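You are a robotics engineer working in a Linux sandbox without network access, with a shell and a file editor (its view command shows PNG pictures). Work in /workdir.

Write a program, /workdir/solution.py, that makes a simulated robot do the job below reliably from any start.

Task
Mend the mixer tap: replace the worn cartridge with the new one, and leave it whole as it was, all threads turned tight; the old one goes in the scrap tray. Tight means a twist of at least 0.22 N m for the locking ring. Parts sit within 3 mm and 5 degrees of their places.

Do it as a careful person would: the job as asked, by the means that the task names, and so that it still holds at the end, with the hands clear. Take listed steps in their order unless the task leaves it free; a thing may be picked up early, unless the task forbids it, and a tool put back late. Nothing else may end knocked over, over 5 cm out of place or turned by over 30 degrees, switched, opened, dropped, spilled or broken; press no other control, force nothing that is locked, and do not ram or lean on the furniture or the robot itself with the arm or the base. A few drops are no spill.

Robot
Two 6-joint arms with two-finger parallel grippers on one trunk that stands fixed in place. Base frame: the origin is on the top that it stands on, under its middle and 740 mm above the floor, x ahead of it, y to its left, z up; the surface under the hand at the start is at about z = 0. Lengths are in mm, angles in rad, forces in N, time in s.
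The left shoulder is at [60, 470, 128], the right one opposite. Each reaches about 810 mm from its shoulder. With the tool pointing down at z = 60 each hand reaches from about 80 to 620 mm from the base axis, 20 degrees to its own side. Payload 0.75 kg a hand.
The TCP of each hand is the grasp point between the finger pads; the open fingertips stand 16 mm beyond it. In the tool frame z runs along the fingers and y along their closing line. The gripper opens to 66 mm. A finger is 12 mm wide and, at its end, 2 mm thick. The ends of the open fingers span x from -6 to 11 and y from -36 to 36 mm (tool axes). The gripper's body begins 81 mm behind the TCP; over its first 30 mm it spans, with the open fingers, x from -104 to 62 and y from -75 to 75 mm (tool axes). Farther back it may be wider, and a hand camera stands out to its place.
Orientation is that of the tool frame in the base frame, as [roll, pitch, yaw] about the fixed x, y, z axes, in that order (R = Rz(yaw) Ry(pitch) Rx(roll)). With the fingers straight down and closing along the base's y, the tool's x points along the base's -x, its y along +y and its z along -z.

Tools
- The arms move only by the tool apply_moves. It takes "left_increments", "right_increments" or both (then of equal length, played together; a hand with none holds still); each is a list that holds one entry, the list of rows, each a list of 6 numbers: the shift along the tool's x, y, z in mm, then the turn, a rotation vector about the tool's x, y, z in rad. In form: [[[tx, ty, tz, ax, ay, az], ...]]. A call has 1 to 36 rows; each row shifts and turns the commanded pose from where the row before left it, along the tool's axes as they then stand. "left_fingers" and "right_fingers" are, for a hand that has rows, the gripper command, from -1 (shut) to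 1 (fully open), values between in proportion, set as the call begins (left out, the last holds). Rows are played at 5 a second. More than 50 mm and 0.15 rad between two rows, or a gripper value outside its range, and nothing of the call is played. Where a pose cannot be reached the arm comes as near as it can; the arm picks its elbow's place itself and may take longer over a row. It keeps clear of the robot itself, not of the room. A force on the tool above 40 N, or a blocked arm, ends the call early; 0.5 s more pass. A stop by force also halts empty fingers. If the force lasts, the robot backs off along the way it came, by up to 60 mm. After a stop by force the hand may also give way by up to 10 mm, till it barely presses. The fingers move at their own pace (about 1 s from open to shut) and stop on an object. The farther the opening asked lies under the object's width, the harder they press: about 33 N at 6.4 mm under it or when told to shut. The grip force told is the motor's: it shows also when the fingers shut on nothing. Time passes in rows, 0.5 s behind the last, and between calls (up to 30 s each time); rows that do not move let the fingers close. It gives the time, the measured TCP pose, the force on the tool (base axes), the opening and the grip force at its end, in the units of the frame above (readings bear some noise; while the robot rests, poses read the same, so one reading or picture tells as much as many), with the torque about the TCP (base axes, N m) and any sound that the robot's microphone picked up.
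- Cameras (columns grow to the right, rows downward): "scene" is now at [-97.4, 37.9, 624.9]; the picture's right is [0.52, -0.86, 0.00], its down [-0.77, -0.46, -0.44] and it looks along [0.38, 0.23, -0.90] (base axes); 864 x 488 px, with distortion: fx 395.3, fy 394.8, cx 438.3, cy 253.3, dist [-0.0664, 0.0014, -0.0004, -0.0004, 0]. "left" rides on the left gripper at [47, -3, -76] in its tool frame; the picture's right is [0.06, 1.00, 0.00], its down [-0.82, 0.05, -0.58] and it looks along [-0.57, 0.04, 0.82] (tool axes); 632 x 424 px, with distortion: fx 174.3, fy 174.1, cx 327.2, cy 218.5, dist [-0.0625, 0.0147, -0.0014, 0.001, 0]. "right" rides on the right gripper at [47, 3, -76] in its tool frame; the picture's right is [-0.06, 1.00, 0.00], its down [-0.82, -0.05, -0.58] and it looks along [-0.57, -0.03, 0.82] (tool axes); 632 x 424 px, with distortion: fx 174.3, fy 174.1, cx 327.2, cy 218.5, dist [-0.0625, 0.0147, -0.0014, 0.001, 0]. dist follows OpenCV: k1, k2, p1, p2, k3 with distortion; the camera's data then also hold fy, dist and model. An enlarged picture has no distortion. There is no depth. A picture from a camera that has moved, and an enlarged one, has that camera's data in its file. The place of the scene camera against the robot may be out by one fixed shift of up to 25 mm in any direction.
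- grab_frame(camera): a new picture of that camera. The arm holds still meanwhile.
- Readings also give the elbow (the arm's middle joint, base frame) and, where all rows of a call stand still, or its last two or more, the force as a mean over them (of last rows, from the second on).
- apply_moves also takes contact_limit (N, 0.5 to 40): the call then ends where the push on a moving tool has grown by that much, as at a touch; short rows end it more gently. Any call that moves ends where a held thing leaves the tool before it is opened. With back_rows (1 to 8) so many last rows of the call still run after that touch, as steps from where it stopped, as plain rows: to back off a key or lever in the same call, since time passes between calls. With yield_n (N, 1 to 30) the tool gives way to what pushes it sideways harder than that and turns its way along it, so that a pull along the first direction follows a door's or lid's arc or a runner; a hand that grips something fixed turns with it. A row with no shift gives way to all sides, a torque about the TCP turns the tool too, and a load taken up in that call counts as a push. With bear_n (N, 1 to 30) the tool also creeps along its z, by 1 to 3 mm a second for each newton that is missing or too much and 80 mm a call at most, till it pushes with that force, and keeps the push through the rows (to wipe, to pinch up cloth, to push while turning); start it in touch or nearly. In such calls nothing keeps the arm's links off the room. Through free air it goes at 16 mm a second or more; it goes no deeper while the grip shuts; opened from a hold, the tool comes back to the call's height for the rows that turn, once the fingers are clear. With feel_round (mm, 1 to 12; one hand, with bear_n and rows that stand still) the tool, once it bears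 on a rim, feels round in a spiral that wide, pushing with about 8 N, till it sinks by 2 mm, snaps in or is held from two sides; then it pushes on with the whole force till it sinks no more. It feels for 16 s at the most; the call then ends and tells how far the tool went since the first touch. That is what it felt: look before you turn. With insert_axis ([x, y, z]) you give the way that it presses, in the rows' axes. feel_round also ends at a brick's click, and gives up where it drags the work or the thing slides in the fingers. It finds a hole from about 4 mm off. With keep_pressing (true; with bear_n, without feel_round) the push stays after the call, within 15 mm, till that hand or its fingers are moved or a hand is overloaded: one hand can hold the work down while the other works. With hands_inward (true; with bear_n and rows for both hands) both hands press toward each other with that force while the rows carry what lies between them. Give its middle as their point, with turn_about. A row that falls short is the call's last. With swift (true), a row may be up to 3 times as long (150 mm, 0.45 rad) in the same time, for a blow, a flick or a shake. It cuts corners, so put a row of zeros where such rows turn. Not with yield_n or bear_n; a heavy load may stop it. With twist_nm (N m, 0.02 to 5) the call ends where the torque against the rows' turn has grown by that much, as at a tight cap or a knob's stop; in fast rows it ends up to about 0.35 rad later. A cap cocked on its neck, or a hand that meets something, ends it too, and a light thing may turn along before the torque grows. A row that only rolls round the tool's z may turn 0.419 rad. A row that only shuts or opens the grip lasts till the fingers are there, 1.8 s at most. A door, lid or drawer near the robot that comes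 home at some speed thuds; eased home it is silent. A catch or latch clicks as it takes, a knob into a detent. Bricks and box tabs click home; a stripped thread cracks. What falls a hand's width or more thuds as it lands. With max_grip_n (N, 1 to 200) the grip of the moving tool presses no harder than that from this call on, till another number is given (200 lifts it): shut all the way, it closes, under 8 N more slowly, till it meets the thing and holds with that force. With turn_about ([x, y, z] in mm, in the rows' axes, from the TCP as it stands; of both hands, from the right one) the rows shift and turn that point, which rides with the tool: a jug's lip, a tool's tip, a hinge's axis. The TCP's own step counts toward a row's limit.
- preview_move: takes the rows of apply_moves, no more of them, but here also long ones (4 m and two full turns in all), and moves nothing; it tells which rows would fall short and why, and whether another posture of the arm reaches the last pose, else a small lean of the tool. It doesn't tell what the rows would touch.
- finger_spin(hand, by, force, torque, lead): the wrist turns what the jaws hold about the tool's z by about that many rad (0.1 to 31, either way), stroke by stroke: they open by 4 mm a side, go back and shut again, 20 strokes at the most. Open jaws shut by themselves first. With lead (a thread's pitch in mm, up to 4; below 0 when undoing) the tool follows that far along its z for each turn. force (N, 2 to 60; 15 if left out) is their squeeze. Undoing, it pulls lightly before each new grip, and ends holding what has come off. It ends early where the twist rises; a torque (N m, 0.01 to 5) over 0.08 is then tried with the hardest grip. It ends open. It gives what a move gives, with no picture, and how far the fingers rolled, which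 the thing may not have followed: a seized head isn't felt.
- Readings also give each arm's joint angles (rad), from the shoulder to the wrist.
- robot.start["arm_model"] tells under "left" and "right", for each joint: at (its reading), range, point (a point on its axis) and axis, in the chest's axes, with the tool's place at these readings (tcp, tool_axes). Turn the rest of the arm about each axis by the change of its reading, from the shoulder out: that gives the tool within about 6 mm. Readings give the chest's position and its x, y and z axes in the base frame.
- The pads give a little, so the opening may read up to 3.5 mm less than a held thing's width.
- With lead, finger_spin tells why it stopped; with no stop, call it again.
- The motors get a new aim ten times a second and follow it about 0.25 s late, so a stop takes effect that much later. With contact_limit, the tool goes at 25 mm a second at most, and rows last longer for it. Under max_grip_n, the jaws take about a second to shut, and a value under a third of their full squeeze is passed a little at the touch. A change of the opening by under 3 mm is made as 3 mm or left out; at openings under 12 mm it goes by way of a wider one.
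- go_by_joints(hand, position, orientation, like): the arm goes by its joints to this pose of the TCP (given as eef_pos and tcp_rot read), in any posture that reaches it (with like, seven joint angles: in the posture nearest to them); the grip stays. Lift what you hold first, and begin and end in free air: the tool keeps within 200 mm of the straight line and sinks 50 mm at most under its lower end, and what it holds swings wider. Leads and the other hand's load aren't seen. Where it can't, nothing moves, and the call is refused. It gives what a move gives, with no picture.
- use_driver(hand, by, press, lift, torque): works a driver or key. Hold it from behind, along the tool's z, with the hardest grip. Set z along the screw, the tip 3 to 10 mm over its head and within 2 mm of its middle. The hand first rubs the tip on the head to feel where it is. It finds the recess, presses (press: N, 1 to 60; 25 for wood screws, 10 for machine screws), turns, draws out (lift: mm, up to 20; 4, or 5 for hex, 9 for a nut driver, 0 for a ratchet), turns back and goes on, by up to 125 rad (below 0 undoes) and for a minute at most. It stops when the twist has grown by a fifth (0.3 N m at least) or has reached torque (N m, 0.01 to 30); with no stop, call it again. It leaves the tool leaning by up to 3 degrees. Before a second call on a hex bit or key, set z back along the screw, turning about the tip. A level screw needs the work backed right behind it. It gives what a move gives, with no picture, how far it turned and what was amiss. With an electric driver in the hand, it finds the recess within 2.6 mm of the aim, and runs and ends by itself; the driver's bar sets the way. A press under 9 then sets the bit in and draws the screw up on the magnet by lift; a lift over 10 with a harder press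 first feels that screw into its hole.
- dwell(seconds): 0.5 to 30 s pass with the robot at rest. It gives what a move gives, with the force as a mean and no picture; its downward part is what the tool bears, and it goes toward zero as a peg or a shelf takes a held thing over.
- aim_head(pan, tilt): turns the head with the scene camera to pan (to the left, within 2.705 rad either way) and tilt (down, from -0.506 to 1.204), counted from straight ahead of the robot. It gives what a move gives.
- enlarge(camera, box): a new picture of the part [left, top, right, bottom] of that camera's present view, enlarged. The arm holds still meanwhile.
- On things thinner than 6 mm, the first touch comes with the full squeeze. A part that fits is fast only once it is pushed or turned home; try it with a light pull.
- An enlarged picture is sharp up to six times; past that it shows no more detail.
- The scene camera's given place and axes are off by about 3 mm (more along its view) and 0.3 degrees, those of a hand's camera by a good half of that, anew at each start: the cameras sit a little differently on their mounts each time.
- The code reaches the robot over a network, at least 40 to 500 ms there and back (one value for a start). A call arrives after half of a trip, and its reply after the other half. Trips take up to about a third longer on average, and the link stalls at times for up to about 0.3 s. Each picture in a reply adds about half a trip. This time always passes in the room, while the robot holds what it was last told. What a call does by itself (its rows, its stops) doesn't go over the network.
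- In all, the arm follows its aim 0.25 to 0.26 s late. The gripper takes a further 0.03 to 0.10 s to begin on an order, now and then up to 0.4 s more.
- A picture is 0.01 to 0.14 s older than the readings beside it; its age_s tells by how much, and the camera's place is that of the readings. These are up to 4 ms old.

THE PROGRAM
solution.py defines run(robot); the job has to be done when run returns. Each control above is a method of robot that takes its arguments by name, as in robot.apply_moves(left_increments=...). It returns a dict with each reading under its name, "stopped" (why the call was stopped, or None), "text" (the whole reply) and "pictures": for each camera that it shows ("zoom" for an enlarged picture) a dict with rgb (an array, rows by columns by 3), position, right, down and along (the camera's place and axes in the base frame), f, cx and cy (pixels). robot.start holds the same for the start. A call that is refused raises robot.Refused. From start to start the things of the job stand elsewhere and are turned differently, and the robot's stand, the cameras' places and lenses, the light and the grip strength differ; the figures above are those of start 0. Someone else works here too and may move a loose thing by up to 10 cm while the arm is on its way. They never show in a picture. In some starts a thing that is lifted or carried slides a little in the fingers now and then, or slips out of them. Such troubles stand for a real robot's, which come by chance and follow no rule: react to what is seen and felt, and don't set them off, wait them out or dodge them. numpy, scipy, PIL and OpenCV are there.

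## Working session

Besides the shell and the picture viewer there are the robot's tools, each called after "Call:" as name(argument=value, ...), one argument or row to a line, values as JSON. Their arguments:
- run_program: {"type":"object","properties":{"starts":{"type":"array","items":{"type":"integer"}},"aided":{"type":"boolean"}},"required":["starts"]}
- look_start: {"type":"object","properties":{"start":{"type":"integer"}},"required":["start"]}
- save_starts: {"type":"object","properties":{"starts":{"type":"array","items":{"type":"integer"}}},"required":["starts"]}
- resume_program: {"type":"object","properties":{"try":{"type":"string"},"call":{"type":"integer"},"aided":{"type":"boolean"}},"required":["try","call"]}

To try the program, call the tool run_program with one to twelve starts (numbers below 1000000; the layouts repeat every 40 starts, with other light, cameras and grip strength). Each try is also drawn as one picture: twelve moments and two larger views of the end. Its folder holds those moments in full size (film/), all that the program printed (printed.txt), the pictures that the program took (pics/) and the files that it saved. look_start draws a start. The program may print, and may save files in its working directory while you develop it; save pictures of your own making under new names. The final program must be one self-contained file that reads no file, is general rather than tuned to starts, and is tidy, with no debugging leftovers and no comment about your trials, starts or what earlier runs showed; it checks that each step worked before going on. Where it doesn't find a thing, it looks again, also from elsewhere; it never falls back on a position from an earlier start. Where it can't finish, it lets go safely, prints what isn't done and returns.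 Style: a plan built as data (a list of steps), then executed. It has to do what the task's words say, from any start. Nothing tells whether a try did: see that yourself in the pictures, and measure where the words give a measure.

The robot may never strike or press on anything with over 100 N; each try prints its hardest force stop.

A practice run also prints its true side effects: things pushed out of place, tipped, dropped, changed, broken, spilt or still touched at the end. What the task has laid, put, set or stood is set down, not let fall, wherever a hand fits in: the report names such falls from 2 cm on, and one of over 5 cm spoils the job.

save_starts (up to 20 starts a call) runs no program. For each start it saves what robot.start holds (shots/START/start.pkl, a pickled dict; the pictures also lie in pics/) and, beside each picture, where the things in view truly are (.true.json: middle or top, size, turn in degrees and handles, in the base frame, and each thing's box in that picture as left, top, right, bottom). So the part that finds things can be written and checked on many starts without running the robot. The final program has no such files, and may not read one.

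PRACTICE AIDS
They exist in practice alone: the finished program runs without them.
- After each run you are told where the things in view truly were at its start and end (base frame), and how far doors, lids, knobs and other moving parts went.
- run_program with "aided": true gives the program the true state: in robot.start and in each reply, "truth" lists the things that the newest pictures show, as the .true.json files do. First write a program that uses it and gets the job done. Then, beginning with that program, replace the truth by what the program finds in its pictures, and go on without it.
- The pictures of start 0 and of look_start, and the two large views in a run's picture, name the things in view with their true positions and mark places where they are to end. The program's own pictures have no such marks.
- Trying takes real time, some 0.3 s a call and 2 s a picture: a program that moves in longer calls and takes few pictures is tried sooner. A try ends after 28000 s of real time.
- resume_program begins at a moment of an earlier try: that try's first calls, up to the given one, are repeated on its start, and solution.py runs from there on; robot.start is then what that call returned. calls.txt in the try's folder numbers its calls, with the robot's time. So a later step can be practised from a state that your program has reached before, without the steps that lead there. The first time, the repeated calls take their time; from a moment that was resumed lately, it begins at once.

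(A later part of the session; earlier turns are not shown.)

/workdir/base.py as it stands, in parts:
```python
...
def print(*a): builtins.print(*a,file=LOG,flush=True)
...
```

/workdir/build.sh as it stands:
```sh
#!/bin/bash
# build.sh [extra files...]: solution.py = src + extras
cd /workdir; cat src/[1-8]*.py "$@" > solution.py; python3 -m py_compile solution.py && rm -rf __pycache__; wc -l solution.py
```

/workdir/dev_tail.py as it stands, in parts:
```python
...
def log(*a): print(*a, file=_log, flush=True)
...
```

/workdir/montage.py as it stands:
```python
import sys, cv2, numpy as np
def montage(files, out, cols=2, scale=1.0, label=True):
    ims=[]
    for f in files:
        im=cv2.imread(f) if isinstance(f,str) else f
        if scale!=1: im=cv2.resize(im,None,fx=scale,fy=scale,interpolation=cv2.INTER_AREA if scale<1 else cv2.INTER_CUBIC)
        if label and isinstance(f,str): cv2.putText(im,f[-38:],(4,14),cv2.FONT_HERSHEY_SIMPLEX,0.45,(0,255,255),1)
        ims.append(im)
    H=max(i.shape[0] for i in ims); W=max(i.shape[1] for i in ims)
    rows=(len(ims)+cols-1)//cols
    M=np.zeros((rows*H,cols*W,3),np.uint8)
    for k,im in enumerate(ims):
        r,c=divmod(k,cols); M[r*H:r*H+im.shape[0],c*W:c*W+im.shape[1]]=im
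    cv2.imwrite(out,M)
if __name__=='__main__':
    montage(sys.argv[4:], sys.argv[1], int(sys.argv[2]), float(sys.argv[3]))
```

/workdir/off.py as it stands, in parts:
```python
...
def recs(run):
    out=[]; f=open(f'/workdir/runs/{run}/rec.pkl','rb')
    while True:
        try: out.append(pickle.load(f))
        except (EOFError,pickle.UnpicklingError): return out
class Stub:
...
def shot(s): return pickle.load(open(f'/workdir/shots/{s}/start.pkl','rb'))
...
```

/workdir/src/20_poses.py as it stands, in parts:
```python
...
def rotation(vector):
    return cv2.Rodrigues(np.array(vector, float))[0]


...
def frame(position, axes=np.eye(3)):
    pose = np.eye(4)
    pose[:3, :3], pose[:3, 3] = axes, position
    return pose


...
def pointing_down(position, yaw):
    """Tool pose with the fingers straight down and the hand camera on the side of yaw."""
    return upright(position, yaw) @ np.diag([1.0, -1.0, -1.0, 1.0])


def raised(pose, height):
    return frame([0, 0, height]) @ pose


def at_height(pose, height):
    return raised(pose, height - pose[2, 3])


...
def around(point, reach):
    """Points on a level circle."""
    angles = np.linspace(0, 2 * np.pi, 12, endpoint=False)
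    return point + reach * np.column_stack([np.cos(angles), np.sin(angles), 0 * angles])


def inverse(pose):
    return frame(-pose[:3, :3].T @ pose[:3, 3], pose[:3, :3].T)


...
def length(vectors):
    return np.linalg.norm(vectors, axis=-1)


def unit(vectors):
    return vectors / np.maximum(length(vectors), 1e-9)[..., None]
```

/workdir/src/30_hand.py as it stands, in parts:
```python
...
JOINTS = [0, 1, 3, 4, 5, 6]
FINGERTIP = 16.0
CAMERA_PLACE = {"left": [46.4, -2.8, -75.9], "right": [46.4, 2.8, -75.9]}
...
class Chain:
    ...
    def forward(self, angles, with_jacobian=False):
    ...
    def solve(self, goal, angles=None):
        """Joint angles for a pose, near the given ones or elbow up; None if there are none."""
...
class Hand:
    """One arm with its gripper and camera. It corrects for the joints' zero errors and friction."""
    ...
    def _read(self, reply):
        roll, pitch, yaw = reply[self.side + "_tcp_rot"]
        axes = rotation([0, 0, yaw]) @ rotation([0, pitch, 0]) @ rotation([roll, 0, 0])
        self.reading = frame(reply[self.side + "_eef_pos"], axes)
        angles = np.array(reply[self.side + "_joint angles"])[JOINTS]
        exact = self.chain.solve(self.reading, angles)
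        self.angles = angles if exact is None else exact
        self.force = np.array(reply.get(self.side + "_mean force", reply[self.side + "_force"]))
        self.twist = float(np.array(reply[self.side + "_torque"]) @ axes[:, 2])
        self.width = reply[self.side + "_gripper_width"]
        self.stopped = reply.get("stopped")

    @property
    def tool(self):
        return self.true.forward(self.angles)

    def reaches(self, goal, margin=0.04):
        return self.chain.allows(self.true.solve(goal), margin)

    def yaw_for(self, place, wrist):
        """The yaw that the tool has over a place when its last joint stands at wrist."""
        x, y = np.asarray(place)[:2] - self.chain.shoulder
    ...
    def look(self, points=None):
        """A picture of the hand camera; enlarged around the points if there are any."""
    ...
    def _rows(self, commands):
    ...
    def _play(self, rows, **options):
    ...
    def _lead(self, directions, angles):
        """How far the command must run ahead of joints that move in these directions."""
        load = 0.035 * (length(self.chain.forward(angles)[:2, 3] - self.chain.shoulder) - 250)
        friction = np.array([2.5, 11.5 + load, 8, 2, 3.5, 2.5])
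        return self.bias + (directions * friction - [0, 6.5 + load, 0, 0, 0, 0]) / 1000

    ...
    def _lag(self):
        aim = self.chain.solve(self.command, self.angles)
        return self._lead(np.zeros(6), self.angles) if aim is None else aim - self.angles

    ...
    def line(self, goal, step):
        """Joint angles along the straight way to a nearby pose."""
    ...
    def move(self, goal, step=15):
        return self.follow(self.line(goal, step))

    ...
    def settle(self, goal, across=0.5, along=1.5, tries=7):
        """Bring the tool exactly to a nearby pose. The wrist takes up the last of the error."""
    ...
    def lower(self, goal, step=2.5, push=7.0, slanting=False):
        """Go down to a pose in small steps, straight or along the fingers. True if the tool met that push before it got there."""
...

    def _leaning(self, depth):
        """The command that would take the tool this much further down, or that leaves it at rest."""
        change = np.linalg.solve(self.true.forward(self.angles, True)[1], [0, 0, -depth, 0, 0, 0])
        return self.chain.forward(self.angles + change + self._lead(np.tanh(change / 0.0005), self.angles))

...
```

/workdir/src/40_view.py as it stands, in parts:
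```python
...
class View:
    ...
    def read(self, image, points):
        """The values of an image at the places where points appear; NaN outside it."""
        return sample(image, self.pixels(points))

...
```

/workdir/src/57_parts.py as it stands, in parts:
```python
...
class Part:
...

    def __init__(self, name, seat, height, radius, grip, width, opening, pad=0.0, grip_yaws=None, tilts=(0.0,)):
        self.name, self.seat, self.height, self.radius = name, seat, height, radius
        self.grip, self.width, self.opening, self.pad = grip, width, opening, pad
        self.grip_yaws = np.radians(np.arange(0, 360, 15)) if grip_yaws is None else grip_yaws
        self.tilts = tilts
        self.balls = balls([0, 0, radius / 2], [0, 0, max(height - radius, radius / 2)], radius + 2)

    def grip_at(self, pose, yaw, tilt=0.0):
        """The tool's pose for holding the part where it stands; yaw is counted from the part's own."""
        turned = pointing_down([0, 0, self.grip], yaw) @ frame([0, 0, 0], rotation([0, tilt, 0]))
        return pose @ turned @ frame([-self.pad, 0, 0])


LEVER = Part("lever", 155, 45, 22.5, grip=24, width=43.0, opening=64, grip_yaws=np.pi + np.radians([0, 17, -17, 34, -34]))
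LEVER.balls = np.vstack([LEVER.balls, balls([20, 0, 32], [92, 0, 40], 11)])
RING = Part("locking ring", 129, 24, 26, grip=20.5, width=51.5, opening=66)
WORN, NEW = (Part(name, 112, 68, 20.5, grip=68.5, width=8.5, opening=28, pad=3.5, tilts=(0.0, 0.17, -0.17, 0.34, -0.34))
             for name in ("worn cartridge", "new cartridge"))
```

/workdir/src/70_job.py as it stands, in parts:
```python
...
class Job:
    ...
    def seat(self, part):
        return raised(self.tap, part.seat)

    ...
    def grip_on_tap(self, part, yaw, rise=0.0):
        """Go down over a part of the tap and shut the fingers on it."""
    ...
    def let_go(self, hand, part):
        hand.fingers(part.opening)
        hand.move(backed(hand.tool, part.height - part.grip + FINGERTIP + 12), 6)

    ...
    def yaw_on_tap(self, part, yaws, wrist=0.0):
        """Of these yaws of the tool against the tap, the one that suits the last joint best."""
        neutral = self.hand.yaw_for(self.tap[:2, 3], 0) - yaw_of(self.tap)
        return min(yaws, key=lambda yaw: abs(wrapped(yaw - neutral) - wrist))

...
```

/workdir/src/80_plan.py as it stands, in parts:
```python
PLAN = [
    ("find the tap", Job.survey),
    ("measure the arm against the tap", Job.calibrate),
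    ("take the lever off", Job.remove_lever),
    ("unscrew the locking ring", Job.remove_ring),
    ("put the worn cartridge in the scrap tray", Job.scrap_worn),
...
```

```bash
cd /workdir && cat > an16.py <<'E'
from off import *
def series(run,side='left'):
    D=recs(run); st=D[0][2]; st['pictures']=shot(int(run.split('start')[1])%20)['pictures']; h=Hand(Stub(st),side); out=[]
    for name,kw,r,who in D:
        if name!='apply_moves' or side+'_increments' not in kw: continue
        before=h.angles; h._read(r)
        if h.stopped: break
        for row in kw[side+'_increments'][0]: h.command=h.command@frame(row[:3],rotation(row[3:]))
        pose,J=h.chain.forward(h.angles,True); Jw=J[:3]+np.cross(J[3:].T,-pose[:3,2]*200).T
        out.append(dict(cmd=h.command,tau=-Jw.T@h.force/1000,tq=J[3:].T@np.array(r[side+'_torque']),q=h.angles,dq=h.angles-before,who=who,r=length(h.reading[:2,3]-h.chain.shoulder),raw=np.array(r[side+'_joint angles'])[JOINTS],F=h.force))
    return h,out,st
if __name__=='__main__':
  for run in ('014_start0','014_start4','014_start10','014_start11'):
    h,S,st=series(run); S=[s for s in S if not any(k in s['who'] for k in ('roll','press','fingers','set_down/lower'))]
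    R0=frame(st['left_eef_pos'])
    def lags(v):
        E=R0@frame(v[:3],rotation(v[3:6]/1000))@inverse(R0)
        return np.array([h.chain.solve(E@s['cmd'],s['q'])-s['q'] for s in S])
    T=np.array([s['tau'] for s in S]); r=np.array([s['r'] for s in S])
    def res(v):
        L=lags(v); return np.r_[(T[:,:3]-L[:,:3]*v[6:9]-np.array([0,1,0])*v[9]-np.array([0,0,1])*v[10]).ravel(),v[3:6]/30,L[:,3].mean()*300,L[:,5].mean()*300,L[:,4].mean()*100]
    f=least_squares(res,np.r_[np.zeros(6),100,100,100,0,0],diff_step=None,x_scale=1,loss='soft_l1',f_scale=0.3,jac='3-point')
    print(run,f.x,'rms',res(f.x)[:-6].reshape(-1,3).std(0),'of',T.std(0)[:3], 'start',st['left_eef_pos'],st['left_tcp_rot'])
    print('  raw-exact',np.array([s['raw']-s['q'] for s in S]).mean(0)*1000,np.array([s['raw']-s['q'] for s in S]).std(0)*1000)
    if run in('014_start0',):
        L=lags(f.x)
        for s,l in list(zip(S,L))[4:60]: print(s['who'][-22:].ljust(22),int(s['r']),(s['dq']*1000).round(),(l*1000).round(1),s['tau'][:3],s['tq'][3:])
E
python3 an16.py
```

```text
Traceback (most recent call last):
  File "/workdir/an16.py", line 22, in <module>
    f=least_squares(res,np.r_[np.zeros(6),100,100,100,0,0],diff_step=None,x_scale=1,loss='soft_l1',f_scale=0.3,jac='3-point')
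  File "/workdir/an16.py", line 21, in res
    L=lags(v); return np.r_[(T[:,:3]-L[:,:3]*v[6:9]-np.array([0,1,0])*v[9]-np.array([0,0,1])*v[10]).ravel(),v[3:6]/30,L[:,3].mean()*300,L[:,5].mean()*300,L[:,4].mean()*100]
  File "/workdir/an16.py", line 18, in lags
    return np.array([h.chain.solve(E@s['cmd'],s['q'])-s['q'] for s in S])
                     ~~~~~~~~~~~~~~~~~~~~~~~~~~~~~~~~^~~~~~~
TypeError: unsupported operand type(s) for -: 'NoneType' and 'float'
```

```bash
cd /workdir && sed -i "s/return np.array(\[h.chain.solve(E@s\['cmd'\],s\['q'\])-s\['q'\] for s in S\])/return np.array([(lambda a: np.zeros(6) if a is None else a-s['q'])(h.chain.solve(E@s['cmd'],s['q'])) for s in S])/; s/S=\[s for s in S if not any/S=[s for s in S[4:] if not any/" an16.py && time python3 an16.py
```

```text
014_start0 [  0.38  -2.03   0.86   5.67  -3.99  -1.14  46.77 101.02  56.73   0.18   0.78] rms [0.24 0.55 0.92] of [0.28 2.23 1.13] start [286.3, 305.6, 351.4] [3.136, -0.007, 3.141]
  raw-exact [-0.17 -0.08 -0.19 -0.03  0.44 -0.27] [0.7  1.11 1.88 0.86 1.52 0.94]
rip_on_tap/lower/nudge 517 [ -1. -13.  41.   3. -29.  -4.] [  1.6 -35.   -1.6  -0.1   1.9  -1.7] [ 0.17 -2.63  0.51] [ 0.06  0.31 -0.  ]
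rip_on_tap/lower/nudge 516 [  4. -20.  48.  -2. -33.  -1.] [  2.4 -31.   -6.3   1.9   3.8  -0.3] [ 0.03 -3.26  0.45] [ 0.08  0.34 -0.07]
rip_on_tap/lower/nudge 517 [  0.  -2.  20.   0. -17.   0.] [ -3.1 -29.1  -5.7   3.6   6.1  -0.6] [-0.02 -2.33  0.97] [ 0.1   0.3  -0.04]
rip_on_tap/lower/nudge 516 [ -4.  -5.  20.   1. -13.  -1.] [ -2.  -35.6   4.    4.2  -2.4   0.6] [ 0.14 -2.98  0.71] [-0.03  0.3  -0.04]
rip_on_tap/lower/nudge 517 [  1. -12.  36.   4. -30.   1.] [  5.5 -28.8  -9.    0.4   8.9  -0.8] [ 0.47 -2.96  0.73] [-0.08  0.31 -0.01]
rip_on_tap/lower/nudge 517 [ 1.  1.  9. -6. -7.  0.] [ 3.9  6.2  3.3 -2.3  0.6 -0.9] [-0.15  2.51  1.82] [ 0.09  0.32 -0.02]
rip_on_tap/lower/nudge 517 [  1.  -2.  20.  -1. -15.   3.] [  2.8 -37.3   2.7   3.9   0.7  -4. ] [ 0.77 -3.36  0.43] [-0.07  0.19  0.  ]
rip_on_tap/lower/nudge 516 [ -0.  -6.  19.   1. -15.   0.] [ -2.2 -37.1   7.7   6.   -4.2  -7.3] [-0.4  -3.07  0.97] [-0.06  0.29  0.  ]
rip_on_tap/lower/nudge 516 [ -2. -10.  35.   4. -29. -10.] [ -2.6 -28.4 -10.3   4.4   9.9  -0.6] [-0.09 -3.1   0.86] [-0.09  0.28  0.03]
rip_on_tap/lower/nudge 516 [ -2.   1.  16.   2. -10.  10.] [ -0.5  13.8 -10.6  -4.6   8.4   0.9] [-0.31  1.57  1.4 ] [ 0.06  0.35 -0.02]
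ip_on_tap/settle/nudge 517 [  0.   2.   5.   4. -11.  -4.] [ -0.8  11.8 -15.6   0.9  12.2  -3.1] [-0.02  1.65  1.55] [-0.07  0.3   0.08]
ip_on_tap/settle/nudge 517 [ 0.  2. -6. -4. 10.  1.] [  4.8  11.8 -28.3  -6.   20.8  -3.9] [ 0.16  1.45 -1.52] [ 0.05 -0.33  0.02]
ip_on_tap/settle/nudge 517 [  4.   4. -13.  -8.  11.  -3.] [  2.5   7.5 -22.1  -2.1  13.3  -1. ] [ 0.09  1.2  -0.22] [ 0.07  0.17 -0.05]
ip_on_tap/settle/nudge 517 [-2. -6.  9.  3. -8.  3.] [ -1.9 -29.5 -10.3   1.4   9.4   2.4] [-0.32 -2.73  1.16] [-0.07  0.27  0.  ]
r/draw_out/move/follow 516 [   1.   48. -204.   -3.  158.    1.] [ -0.6  13.6 -33.8   2.1  19.9  -1.5] [-0.04  1.23 -1.22] [-0.05 -0.29  0.01]
wn/carry/travel/follow 347 [ 245. -495. 1416.    3. -923. -185.] [-0.7 13.5 -6.3  0.9  4.5 -0.6] [-0.22  1.33  1.18] [-0.04  0.27 -0.01]
/set_down/settle/nudge 349 [ -0.  22.  -7.   2. -11.  -1.] [  2.    3.7 -16.4   0.7   8.9   0.8] [-0.02  1.66 -1.71] [-0.05  0.29  0.  ]
/set_down/settle/nudge 350 [ 1. -2. -4. -2.  8.  2.] [  3.4 -31.6 -12.    2.4  10.3  -1.4] [ 0.17 -3.48 -2.63] [ 0.01 -0.33 -0.01]
own/let_go/move/follow 351 [  0. -95. -64.  -9. 154.   6.] [ -3.3 -22.3 -13.    6.7  13.8 -13.8] [ 0.38 -3.02 -2.58] [ 0.06 -0.33  0.01]
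p_on_tap/travel/follow 473 [ -200.   333. -1034.    -7.   713. -3893.] [ -3.8  21.  -37.6   1.4  20.7 -11.6] [ 0.18  1.75 -1.6 ] [-0.09 -0.32  0.06]
p_on_tap/travel/follow 517 [  -44.   183.  -114.     2.   -65. -1218.] [ -0.3 -32.7  -6.   -1.1   5.8   1. ] [ 0.05 -2.99  0.98] [-0.12  0.27  0.06]
ip_on_tap/settle/nudge 518 [ -1.  -8.  14.  -1. -17.  12.] [ -2.2 -28.7 -11.9  -0.4  14.6  -0.3] [-0.01 -3.42  0.99] [ 0.05  0.31 -0.03]
rip_on_tap/lower/nudge 517 [-2.  3.  7. -1. -2.  3.] [-0.6 10.8 -6.6  0.2  8.9 -3.2] [-0.42  1.89  1.26] [-0.01  0.17 -0.01]
rip_on_tap/lower/nudge 517 [ -1.  -1.  14.   1. -14. -15.] [  5.2 -32.2  -2.6  -0.3   6.    2.2] [ 0.17 -3.26  0.86] [-0.04  0.31  0.06]
rip_on_tap/lower/nudge 517 [  1.  -2.  21.   1. -17.  10.] [  5.9 -33.3  -4.4  -1.4   6.5   2.8] [ 0.36 -2.92  1.2 ] [-0.07  0.3  -0.03]
rip_on_tap/lower/nudge 517 [  2.  -1.   9.  -2. -10.   2.] [  4.6 -34.2   4.1   0.7  -1.1   1. ] [ 0.13 -2.28  1.39] [-0.05  0.3  -0.02]
rip_on_tap/lower/nudge 517 [ -2.   1.  15.   1. -16.   1.] [ -0.2 -35.5   4.4   1.4   0.6   0.1] [ 0.06 -3.    1.08] [-0.03  0.31 -0.05]
rip_on_tap/lower/nudge 516 [  1.  -7.  30.   0. -23.   1.] [  3.9 -31.3  -6.9   1.3   7.   -1.3] [ 0.41 -3.27  1.15] [-0.11  0.32 -0.03]
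ip_on_tap/settle/nudge 517 [ 0.  1. -2.  4. -2. -3.] [  3.7 -32.7  -4.5  -2.7   1.4  -3.1] [ 0.07 -2.4   0.94] [-0.08  0.28  0.01]
ip_on_tap/settle/nudge 517 [ 1. -0. -0. -5.  0. -1.] [  3.  -32.3  -4.4  -3.8   1.1  -1.8] [ 0.35 -2.59 -0.04] [ 0.09  0.19 -0.02]
ip_on_tap/settle/nudge 517 [-0. -1.  1. -4. -2. -0.] [  3.  -31.1  -5.6  -2.5   3.3  -1.6] [ 0.22 -2.88  0.49] [ 0.07  0.29 -0.03]
_new_hold/settle/nudge 517 [ -4.   1.  -2.   9.   4. -16.] [ -1.9  12.1 -21.2   0.2  13.3  -1.2] [ 0.2   1.36 -0.14] [-0.03  0.02  0.03]
_new_hold/settle/nudge 516 [-1.  3. -2. -0.  6.  9.] [ -1.8  11.  -21.9   0.6  10.4   1.4] [-0.25  1.22 -1.78] [-0.06 -0.29  0.  ]
_new_hold/settle/nudge 518 [-1. -0.  2.  2. -9.  1.] [ -0.7  11.1 -23.6  -1.4   9.7   0.3] [-0.65  1.99  0.27] [-0.08  0.29 -0.01]
_new_hold/settle/nudge 518 [-0.  1. -1. -3.  2. -5.] [ -0.6  10.3 -22.2   1.5  16.5  -1.6] [-0.53  0.65 -0.79] [ 0.09 -0.32  0.02]
_new_hold/settle/nudge 516 [-0.  2. -2.  1. 10. -0.] [ -0.5   8.4 -20.1   4.   10.4  -1.4] [ 0.04  1.59 -1.69] [-0.04 -0.31  0.  ]
_new_hold/settle/nudge 518 [  3.  -6.  -0.   6. -10.   0.] [  2.6 -28.6 -20.   -1.8  10.   -1.5] [-0.1  -2.88 -0.15] [-0.05  0.31  0.03]
_new_hold/settle/nudge 518 [ 0.  0.  0. -6.  2.  1.] [ -3.7  14.  -20.2  -3.7  17.6  -2.5] [ 0.07  0.91 -0.6 ] [ 0.07 -0.27 -0.01]
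_new_hold/settle/nudge 515 [ -3. -33.  66.   4. -49. -25.] [ -3.1 -26.3 -10.6   1.    5.7  -1.9] [-0.37 -2.86  1.16] [0.01 0.32 0.03]
_new_hold/settle/nudge 517 [-0.  3. -4.  1. -4. 13.] [ -4.3  15.6 -28.   -0.4   7.6   1.1] [-0.32  1.86 -1.39] [-0.03  0.25 -0.03]
_new_hold/settle/nudge 518 [-2.  3. -4. -1. -1.  1.] [ -2.2  12.1 -23.7  -5.6   6.8   0.1] [ 0.04  1.92 -1.38] [-0.05  0.16  0.02]
_new_hold/settle/nudge 518 [-0.  2. -3.  4.  2.  0.] [ -2.2  10.5 -20.6  -0.8  16.7  -7.1] [-0.38  0.84 -0.7 ] [-0.07 -0.32 -0.03]
_new_hold/settle/nudge 517 [ -0.   1.  -2.  -4.   7. -10.] [ -1.9   9.6 -19.   -1.5  15.1  -1.6] [ 0.15  1.18 -0.55] [ 0.08 -0.31 -0.  ]
_new_hold/settle/nudge 517 [ -0. -38.  66.  -3. -65. -26.] [  0.7 -29.4  -4.9  -1.4   4.3  -1.4] [ 0.33 -3.24  0.98] [0.08 0.27 0.05]
emove_ring/move/follow 517 [   0.   43. -213.    0.  170.    1.] [  0.2  21.9 -45.4  -0.1  26.6  -0.3] [-0.17  0.94 -1.44] [ 0.07 -0.33 -0.  ]
wn/carry/travel/follow 256 [ 529. -742. 1738.   -8. -999. -250.] [-0.2 15.   1.5  7.4 -0.4 -0.3] [-0.29  1.5   1.7 ] [0.11 0.25 0.07]
/set_down/settle/nudge 256 [  3.  14.   7.   0. -20.   3.] [ 1.7 11.4 -0.5 13.6  5.5 -3.3] [0.13 1.34 1.87] [0.06 0.35 0.02]
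own/let_go/move/follow 255 [  2. -81. -43.  -3. 131.   5.] [ -1.1 -14.2 -15.9  12.3   9.3  -4.1] [ 0.31 -2.23 -2.07] [ 0.04 -0.32 -0.  ]
p_on_tap/travel/follow 520 [ -526.   796. -1708.     3.   912. -2951.] [ -0.  -30.   -3.5   2.1   0.2   2.6] [ 0.02 -3.33  0.36] [-0.04  0.28  0.03]
ip_on_tap/settle/nudge 519 [ -4. -19.  31.  -1. -23.  -0.] [ -2.8 -18.1 -22.1  -2.4  13.8   2.6] [-0.41 -3.18  0.54] [ 0.09  0.3  -0.04]
ip_on_tap/settle/nudge 520 [ -2.  14. -26.  -4.  19.   2.] [ -4.   19.4 -29.4  -2.5  14.4   0.2] [-0.11  1.77 -0.73] [ 0.07 -0.21 -0.05]
rip_on_tap/lower/nudge 520 [ -3.  -0.  17.   1. -13.  -1.] [ -1.9 -29.3  -5.1  -3.5   1.8   1. ] [ 0.19 -3.27  0.46] [-0.1   0.32  0.03]
rip_on_tap/lower/nudge 520 [  1.  -8.  27.   0. -19.   1.] [  4.1 -36.7   8.9  -3.4  -8.7   0.5] [ 0.26 -3.49  0.44] [-0.03  0.33  0.  ]
rip_on_tap/lower/nudge 520 [  3. -18.  43.  -1. -34.   2.] [  2.4 -30.7   1.   -2.   -1.7  -1.9] [ 0.25 -3.19  0.8 ] [ 0.05  0.29 -0.03]
rip_on_tap/lower/nudge 520 [-1.  8.  8.  1. -7. -1.] [-3.7  6.5  1.3 -2.5 -1.1 -5.2] [0.21 1.45 0.22] [-0.02 -0.03  0.02]
rip_on_tap/lower/nudge 520 [ -3. -12.  33.  -1. -27.  -4.] [ -0.9 -32.9   2.8  -1.7  -0.9  -4.6] [-0.67 -2.98  0.92] [ 0.06  0.29 -0.01]
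014_start4 [ -1.29   1.86   4.66   1.    -7.42   0.21  75.78 115.02  79.71   2.65  -0.27] rms [0.27 0.53 0.72] of [0.34 1.97 0.94] start [258.4, 329.2, 351.5] [3.137, -0.007, 3.14]
  raw-exact [ 0.33 -0.85  1.93  0.33 -1.2   0.11] [0.44 1.3  1.98 0.75 1.54 0.88]
014_start10 [-12.89  34.91  25.1    2.66 -11.68  -0.62  72.37 116.6  168.8   18.07 -22.77] rms [0.25 0.31 1.02] of [0.3  1.45 1.52] start [308.5, 418.7, 351.3] [3.138, -0.009, -3.142]
  raw-exact [-0.11 -0.93  1.05 -0.15 -0.47 -0.46] [0.74 0.9  1.14 0.8  0.94 0.8 ]
014_start11 [  0.41  -2.32  -0.37   2.14  -4.14   3.35 120.87 101.9   33.67  -0.49   0.71] rms [0.25 0.61 0.77] of [0.34 1.57 0.86] start [285.7, 306.0, 351.7] [3.138, -0.005, 3.141]
  raw-exact [-0.38 -0.29 -0.06 -0.14  0.49 -0.22] [0.84 1.47 2.36 0.65 1.61 0.59]
real	2m2.372s
user	2m2.454s
sys	0m0.100s
```

```bash
cd /workdir && python3 - <<'E'
import re
p='src/30_hand.py'; s=open(p).read()
old=s[s.index('    def _leaning(self, depth):'):s.index('    @property\n    def wind_up')]
new='''    def _leaning(self, force):
        """The command under which the tool pushes straight down with this force."""
        change = -force * self.true.forward(self.angles, True)[1][2] * [0, 1, 1, 0, 0, 0] / STIFFNESS / 1000
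        return self.chain.forward(self.angles + change + self._lead(np.sign(change), self.angles))

    def press(self, force):
        """Push down; below zero pull up; with zero stop pushing."""
        return self._play(self._rows([self._leaning(force)]))

    def roll(self, angle, force=None, advance=0.0, pace=0.3, **options):
        """Turn about the tool's axis (clockwise from above), pushing with a force and going along the axis."""
        count = int(abs(angle) / pace) + 1
        rows = [] if force is None else self._rows([self._leaning(force)])
        return self._play(rows + [[0, 0, advance / count, 0, 0, angle / count]] * count, **options)

'''
s=s.replace(old,new).replace('FINGERTIP = 16.0','STIFFNESS = np.array([90.0, 200, 220, 20, 37, 10])     # of the joints, in N m per rad\nFINGERTIP = 16.0')
s=s.replace('''        self.stopped = reply.get("stopped")
''','''        self.stopped = reply.get("stopped")
        self.heard = "".join(line for line in reply.get("text", "").splitlines() if line.startswith("heard:"))
''')
open(p,'w').write(s)
p='src/57_parts.py'; s=open(p).read()
s=s.replace('opening, pad=0.0, grip_yaws','opening, grip_yaws').replace('self.grip, self.width, self.opening, self.pad = grip, width, opening, pad','self.grip, self.width, self.opening = grip, width, opening')
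s=s.replace('''        turned = pointing_down([0, 0, self.grip], yaw) @ frame([0, 0, 0], rotation([0, tilt, 0]))
        return pose @ turned @ frame([-self.pad, 0, 0])
''','''        return pose @ pointing_down([0, 0, self.grip], yaw) @ frame([0, 0, 0], rotation([0, tilt, 0]))
''')
s=s.replace('grip=24, width=43.0, opening=64, grip_yaws=np.pi + np.radians([0, 17, -17, 34, -34]))','grip=22, width=43.5, opening=64, grip_yaws=[np.pi, 0])')
s=s.replace('grip=68.5, width=8.5, opening=28, pad=3.5,','grip=57.5, width=20.5, opening=40,')
open(p,'w').write(s)
E
cat > dev_exp.py <<'E'

def _rad(hand):
    u = unit(hand.tool[:2, 3] - hand.chain.shoulder); return 'Fr %.1f Fz %.1f lag %s' % (hand.force[:2] @ u, hand.force[2], (hand._lag() * 1000).round())
def _exp(self):
    hand = self.hand
    self.grip_on_tap(LEVER, self.yaw_on_tap(LEVER, [0, np.pi])); z = hand.tool[2, 3]
    for F in np.arange(2, 46, 2):
        ok = hand.press(-F); heard = hand.heard; hand.look(around(hand.tool[:3, 3], 30)); t = _G['truth']['tap lever']
        log('PULL', F, _rad(hand), 'rise %.1f' % (hand.tool[2, 3] - z), t['foot_top_z'], t['tilt'], t['yaw'])
        if not ok or hand.tool[2, 3] > z + 10: break
    hand.move(at_height(LEVER.grip_at(self.seat(LEVER), self.yaw_on_tap(LEVER, [0, np.pi])), 213), 3); hand.look(around(hand.tool[:3, 3], 30)); log(_G['truth']['tap lever'])
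    tool = LEVER.grip_at(self.seat(LEVER), self.yaw_on_tap(LEVER, [0, np.pi]))
    hand.settle(raised(tool, 32)); hand.lower(raised(tool, 3), 2.5, 8)
    for F in np.arange(2, 46, 3):
        ok = hand.press(F); heard = hand.heard; hand.look(around(hand.tool[:3, 3], 30)); t = _G['truth']['tap lever']
        log('PUSH', F, _rad(hand), 'rise %.1f' % (hand.tool[2, 3] - z), t['foot_top_z'], t['tilt'], t['yaw'])
        if not ok or hand.tool[2, 3] < z - 3 or 'click' in heard: break
    hand.press(0); self.let_go(hand, LEVER)
PLAN[2:] = [('exp', _exp)]
E
./build.sh dev_tail.py dev_truth.py dev_exp.py
```

```text
1350 solution.py
```

Call:
run_program(
  starts=[0,4,10,11,1],
  aided=true,
)

```text
start 0: the program ran to its end; ended at 86 s after 77 calls; force stops 1, the hardest at 40 N; side effects: none; picture: runs/015_start0/film.png
truly, at the start (base frame, mm): new cartridge middle [401.0, 157.0, 34.0], turned 57.0 degrees; locking ring middle [320.0, 20.0, 141.0], turned -90.0 degrees; tap lever middle [320.0, 58.0, 177.0], turned -90.0 degrees; tray top [227.0, 398.0, 4.0], turned -119.0 degrees; scrap tray middle [227.0, 398.0, 13.0], turned -119.0 degrees; leaflet middle [577.0, 167.0, 133.0], turned -85.0 degrees
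truly, at the end (base frame, mm): new cartridge middle [401.0, 157.0, 34.0], turned 57.0 degrees; locking ring middle [320.0, 20.0, 141.0], turned -90.0 degrees; tap lever middle [320.0, 58.0, 177.0], turned -90.0 degrees; tray top [227.0, 398.0, 4.0], turned -119.0 degrees; leaflet middle [577.0, 167.0, 133.0], turned -85.0 degrees; scrap tray middle [227.0, 398.0, 13.0], turned -119.0 degrees
The tap is mended.
calls 77 clock 86.2 real 131

start 4: the program ran to its end; ended at 111 s after 81 calls; force stops 1, the hardest at 40 N; side effects: none; picture: runs/015_start4/film.png
truly, at the start (base frame, mm): new cartridge middle [89.0, 113.0, 34.0], turned 2.0 degrees; locking ring middle [170.0, -30.0, 141.0], turned -90.0 degrees; tap lever middle [170.0, 8.0, 177.0], turned -90.0 degrees; tray top [116.0, 251.0, 4.0], turned -83.0 degrees; scrap tray middle [116.0, 251.0, 13.0], turned -83.0 degrees
truly, at the end (base frame, mm): new cartridge middle [89.0, 113.0, 34.0], turned 2.0 degrees; locking ring middle [170.0, -30.0, 141.0], turned -90.0 degrees; tap lever middle [170.0, 8.0, 177.0], turned -90.0 degrees; tray top [116.0, 251.0, 4.0], turned -83.0 degrees; leaflet middle [397.0, -27.0, 133.0], turned -79.0 degrees; scrap tray middle [116.0, 251.0, 13.0], turned -83.0 degrees
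The tap is mended.
calls 81 clock 110.9 real 150

start 10: the program ran to its end; ended at 95 s after 80 calls; force stops 1, the hardest at 40 N; side effects: none; picture: runs/015_start10/film.png
truly, at the start (base frame, mm): new cartridge middle [191.0, 194.0, 34.0], turned 179.0 degrees; locking ring middle [220.0, 20.0, 141.0], turned -90.0 degrees; tap lever middle [220.0, 58.0, 177.0], turned -90.0 degrees; tray top [331.0, 407.0, 4.0], turned -59.0 degrees; scrap tray middle [331.0, 407.0, 13.0], turned -59.0 degrees
truly, at the end (base frame, mm): new cartridge middle [191.0, 194.0, 34.0], turned 179.0 degrees; locking ring middle [220.0, 20.0, 141.0], turned -90.0 degrees; tap lever middle [220.0, 58.0, 177.0], turned -90.0 degrees; tray top [331.0, 407.0, 4.0], turned -59.0 degrees; leaflet middle [519.0, 76.0, 133.0], turned -76.0 degrees
The tap is mended.
calls 80 clock 94.8 real 140

start 11: the program ran to its end; ended at 95 s after 77 calls; force stops 1, the hardest at 40 N; side effects: none; picture: runs/015_start11/film.png
truly, at the start (base frame, mm): new cartridge middle [191.0, 366.0, 34.0], turned -80.0 degrees; locking ring middle [320.0, 20.0, 141.0], turned -90.0 degrees; tap lever middle [320.0, 58.0, 177.0], turned -90.0 degrees; tray top [326.0, 263.0, 4.0], turned -76.0 degrees; scrap tray middle [326.0, 263.0, 13.0], turned -76.0 degrees; leaflet middle [600.0, 130.0, 133.0], turned -81.0 degrees
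truly, at the end (base frame, mm): new cartridge middle [191.0, 366.0, 34.0], turned -80.0 degrees; locking ring middle [320.0, 20.0, 141.0], turned -90.0 degrees; tap lever middle [320.0, 58.0, 177.0], turned -90.0 degrees; tray top [326.0, 263.0, 4.0], turned -76.0 degrees; leaflet middle [600.0, 130.0, 133.0], turned -81.0 degrees; scrap tray middle [326.0, 263.0, 13.0], turned -76.0 degrees
The tap is mended.
calls 77 clock 95.1 real 146

start 1: the program ran to its end; ended at 99 s after 84 calls; force stops 0; side effects: none; picture: runs/015_start1/film.png
truly, at the start (base frame, mm): new cartridge middle [260.0, -45.0, 34.0], turned 21.0 degrees; locking ring middle [130.0, 130.0, 141.0], turned 90.0 degrees; tap lever middle [130.0, 92.0, 177.0], turned 90.0 degrees; tray top [115.0, -262.0, 4.0], turned 89.0 degrees; shelf stud box middle [340.0, -520.0, 14.0], turned 8.0 degrees; scrap tray middle [115.0, -262.0, 13.0], turned 89.0 degrees
truly, at the end (base frame, mm): new cartridge middle [260.0, -45.0, 34.0], turned 21.0 degrees; locking ring middle [130.0, 130.0, 141.0], turned 90.0 degrees; tap lever middle [130.0, 92.0, 177.0], turned 90.0 degrees; tray top [115.0, -262.0, 4.0], turned 89.0 degrees; shelf stud box middle [340.0, -520.0, 14.0], turned 8.0 degrees; leaflet middle [-181.0, 175.0, 133.0], turned 97.0 degrees; scrap tray middle [115.0, -262.0, 13.0], turned 89.0 degrees
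The tap is mended.
calls 84 clock 99.3 real 140
```

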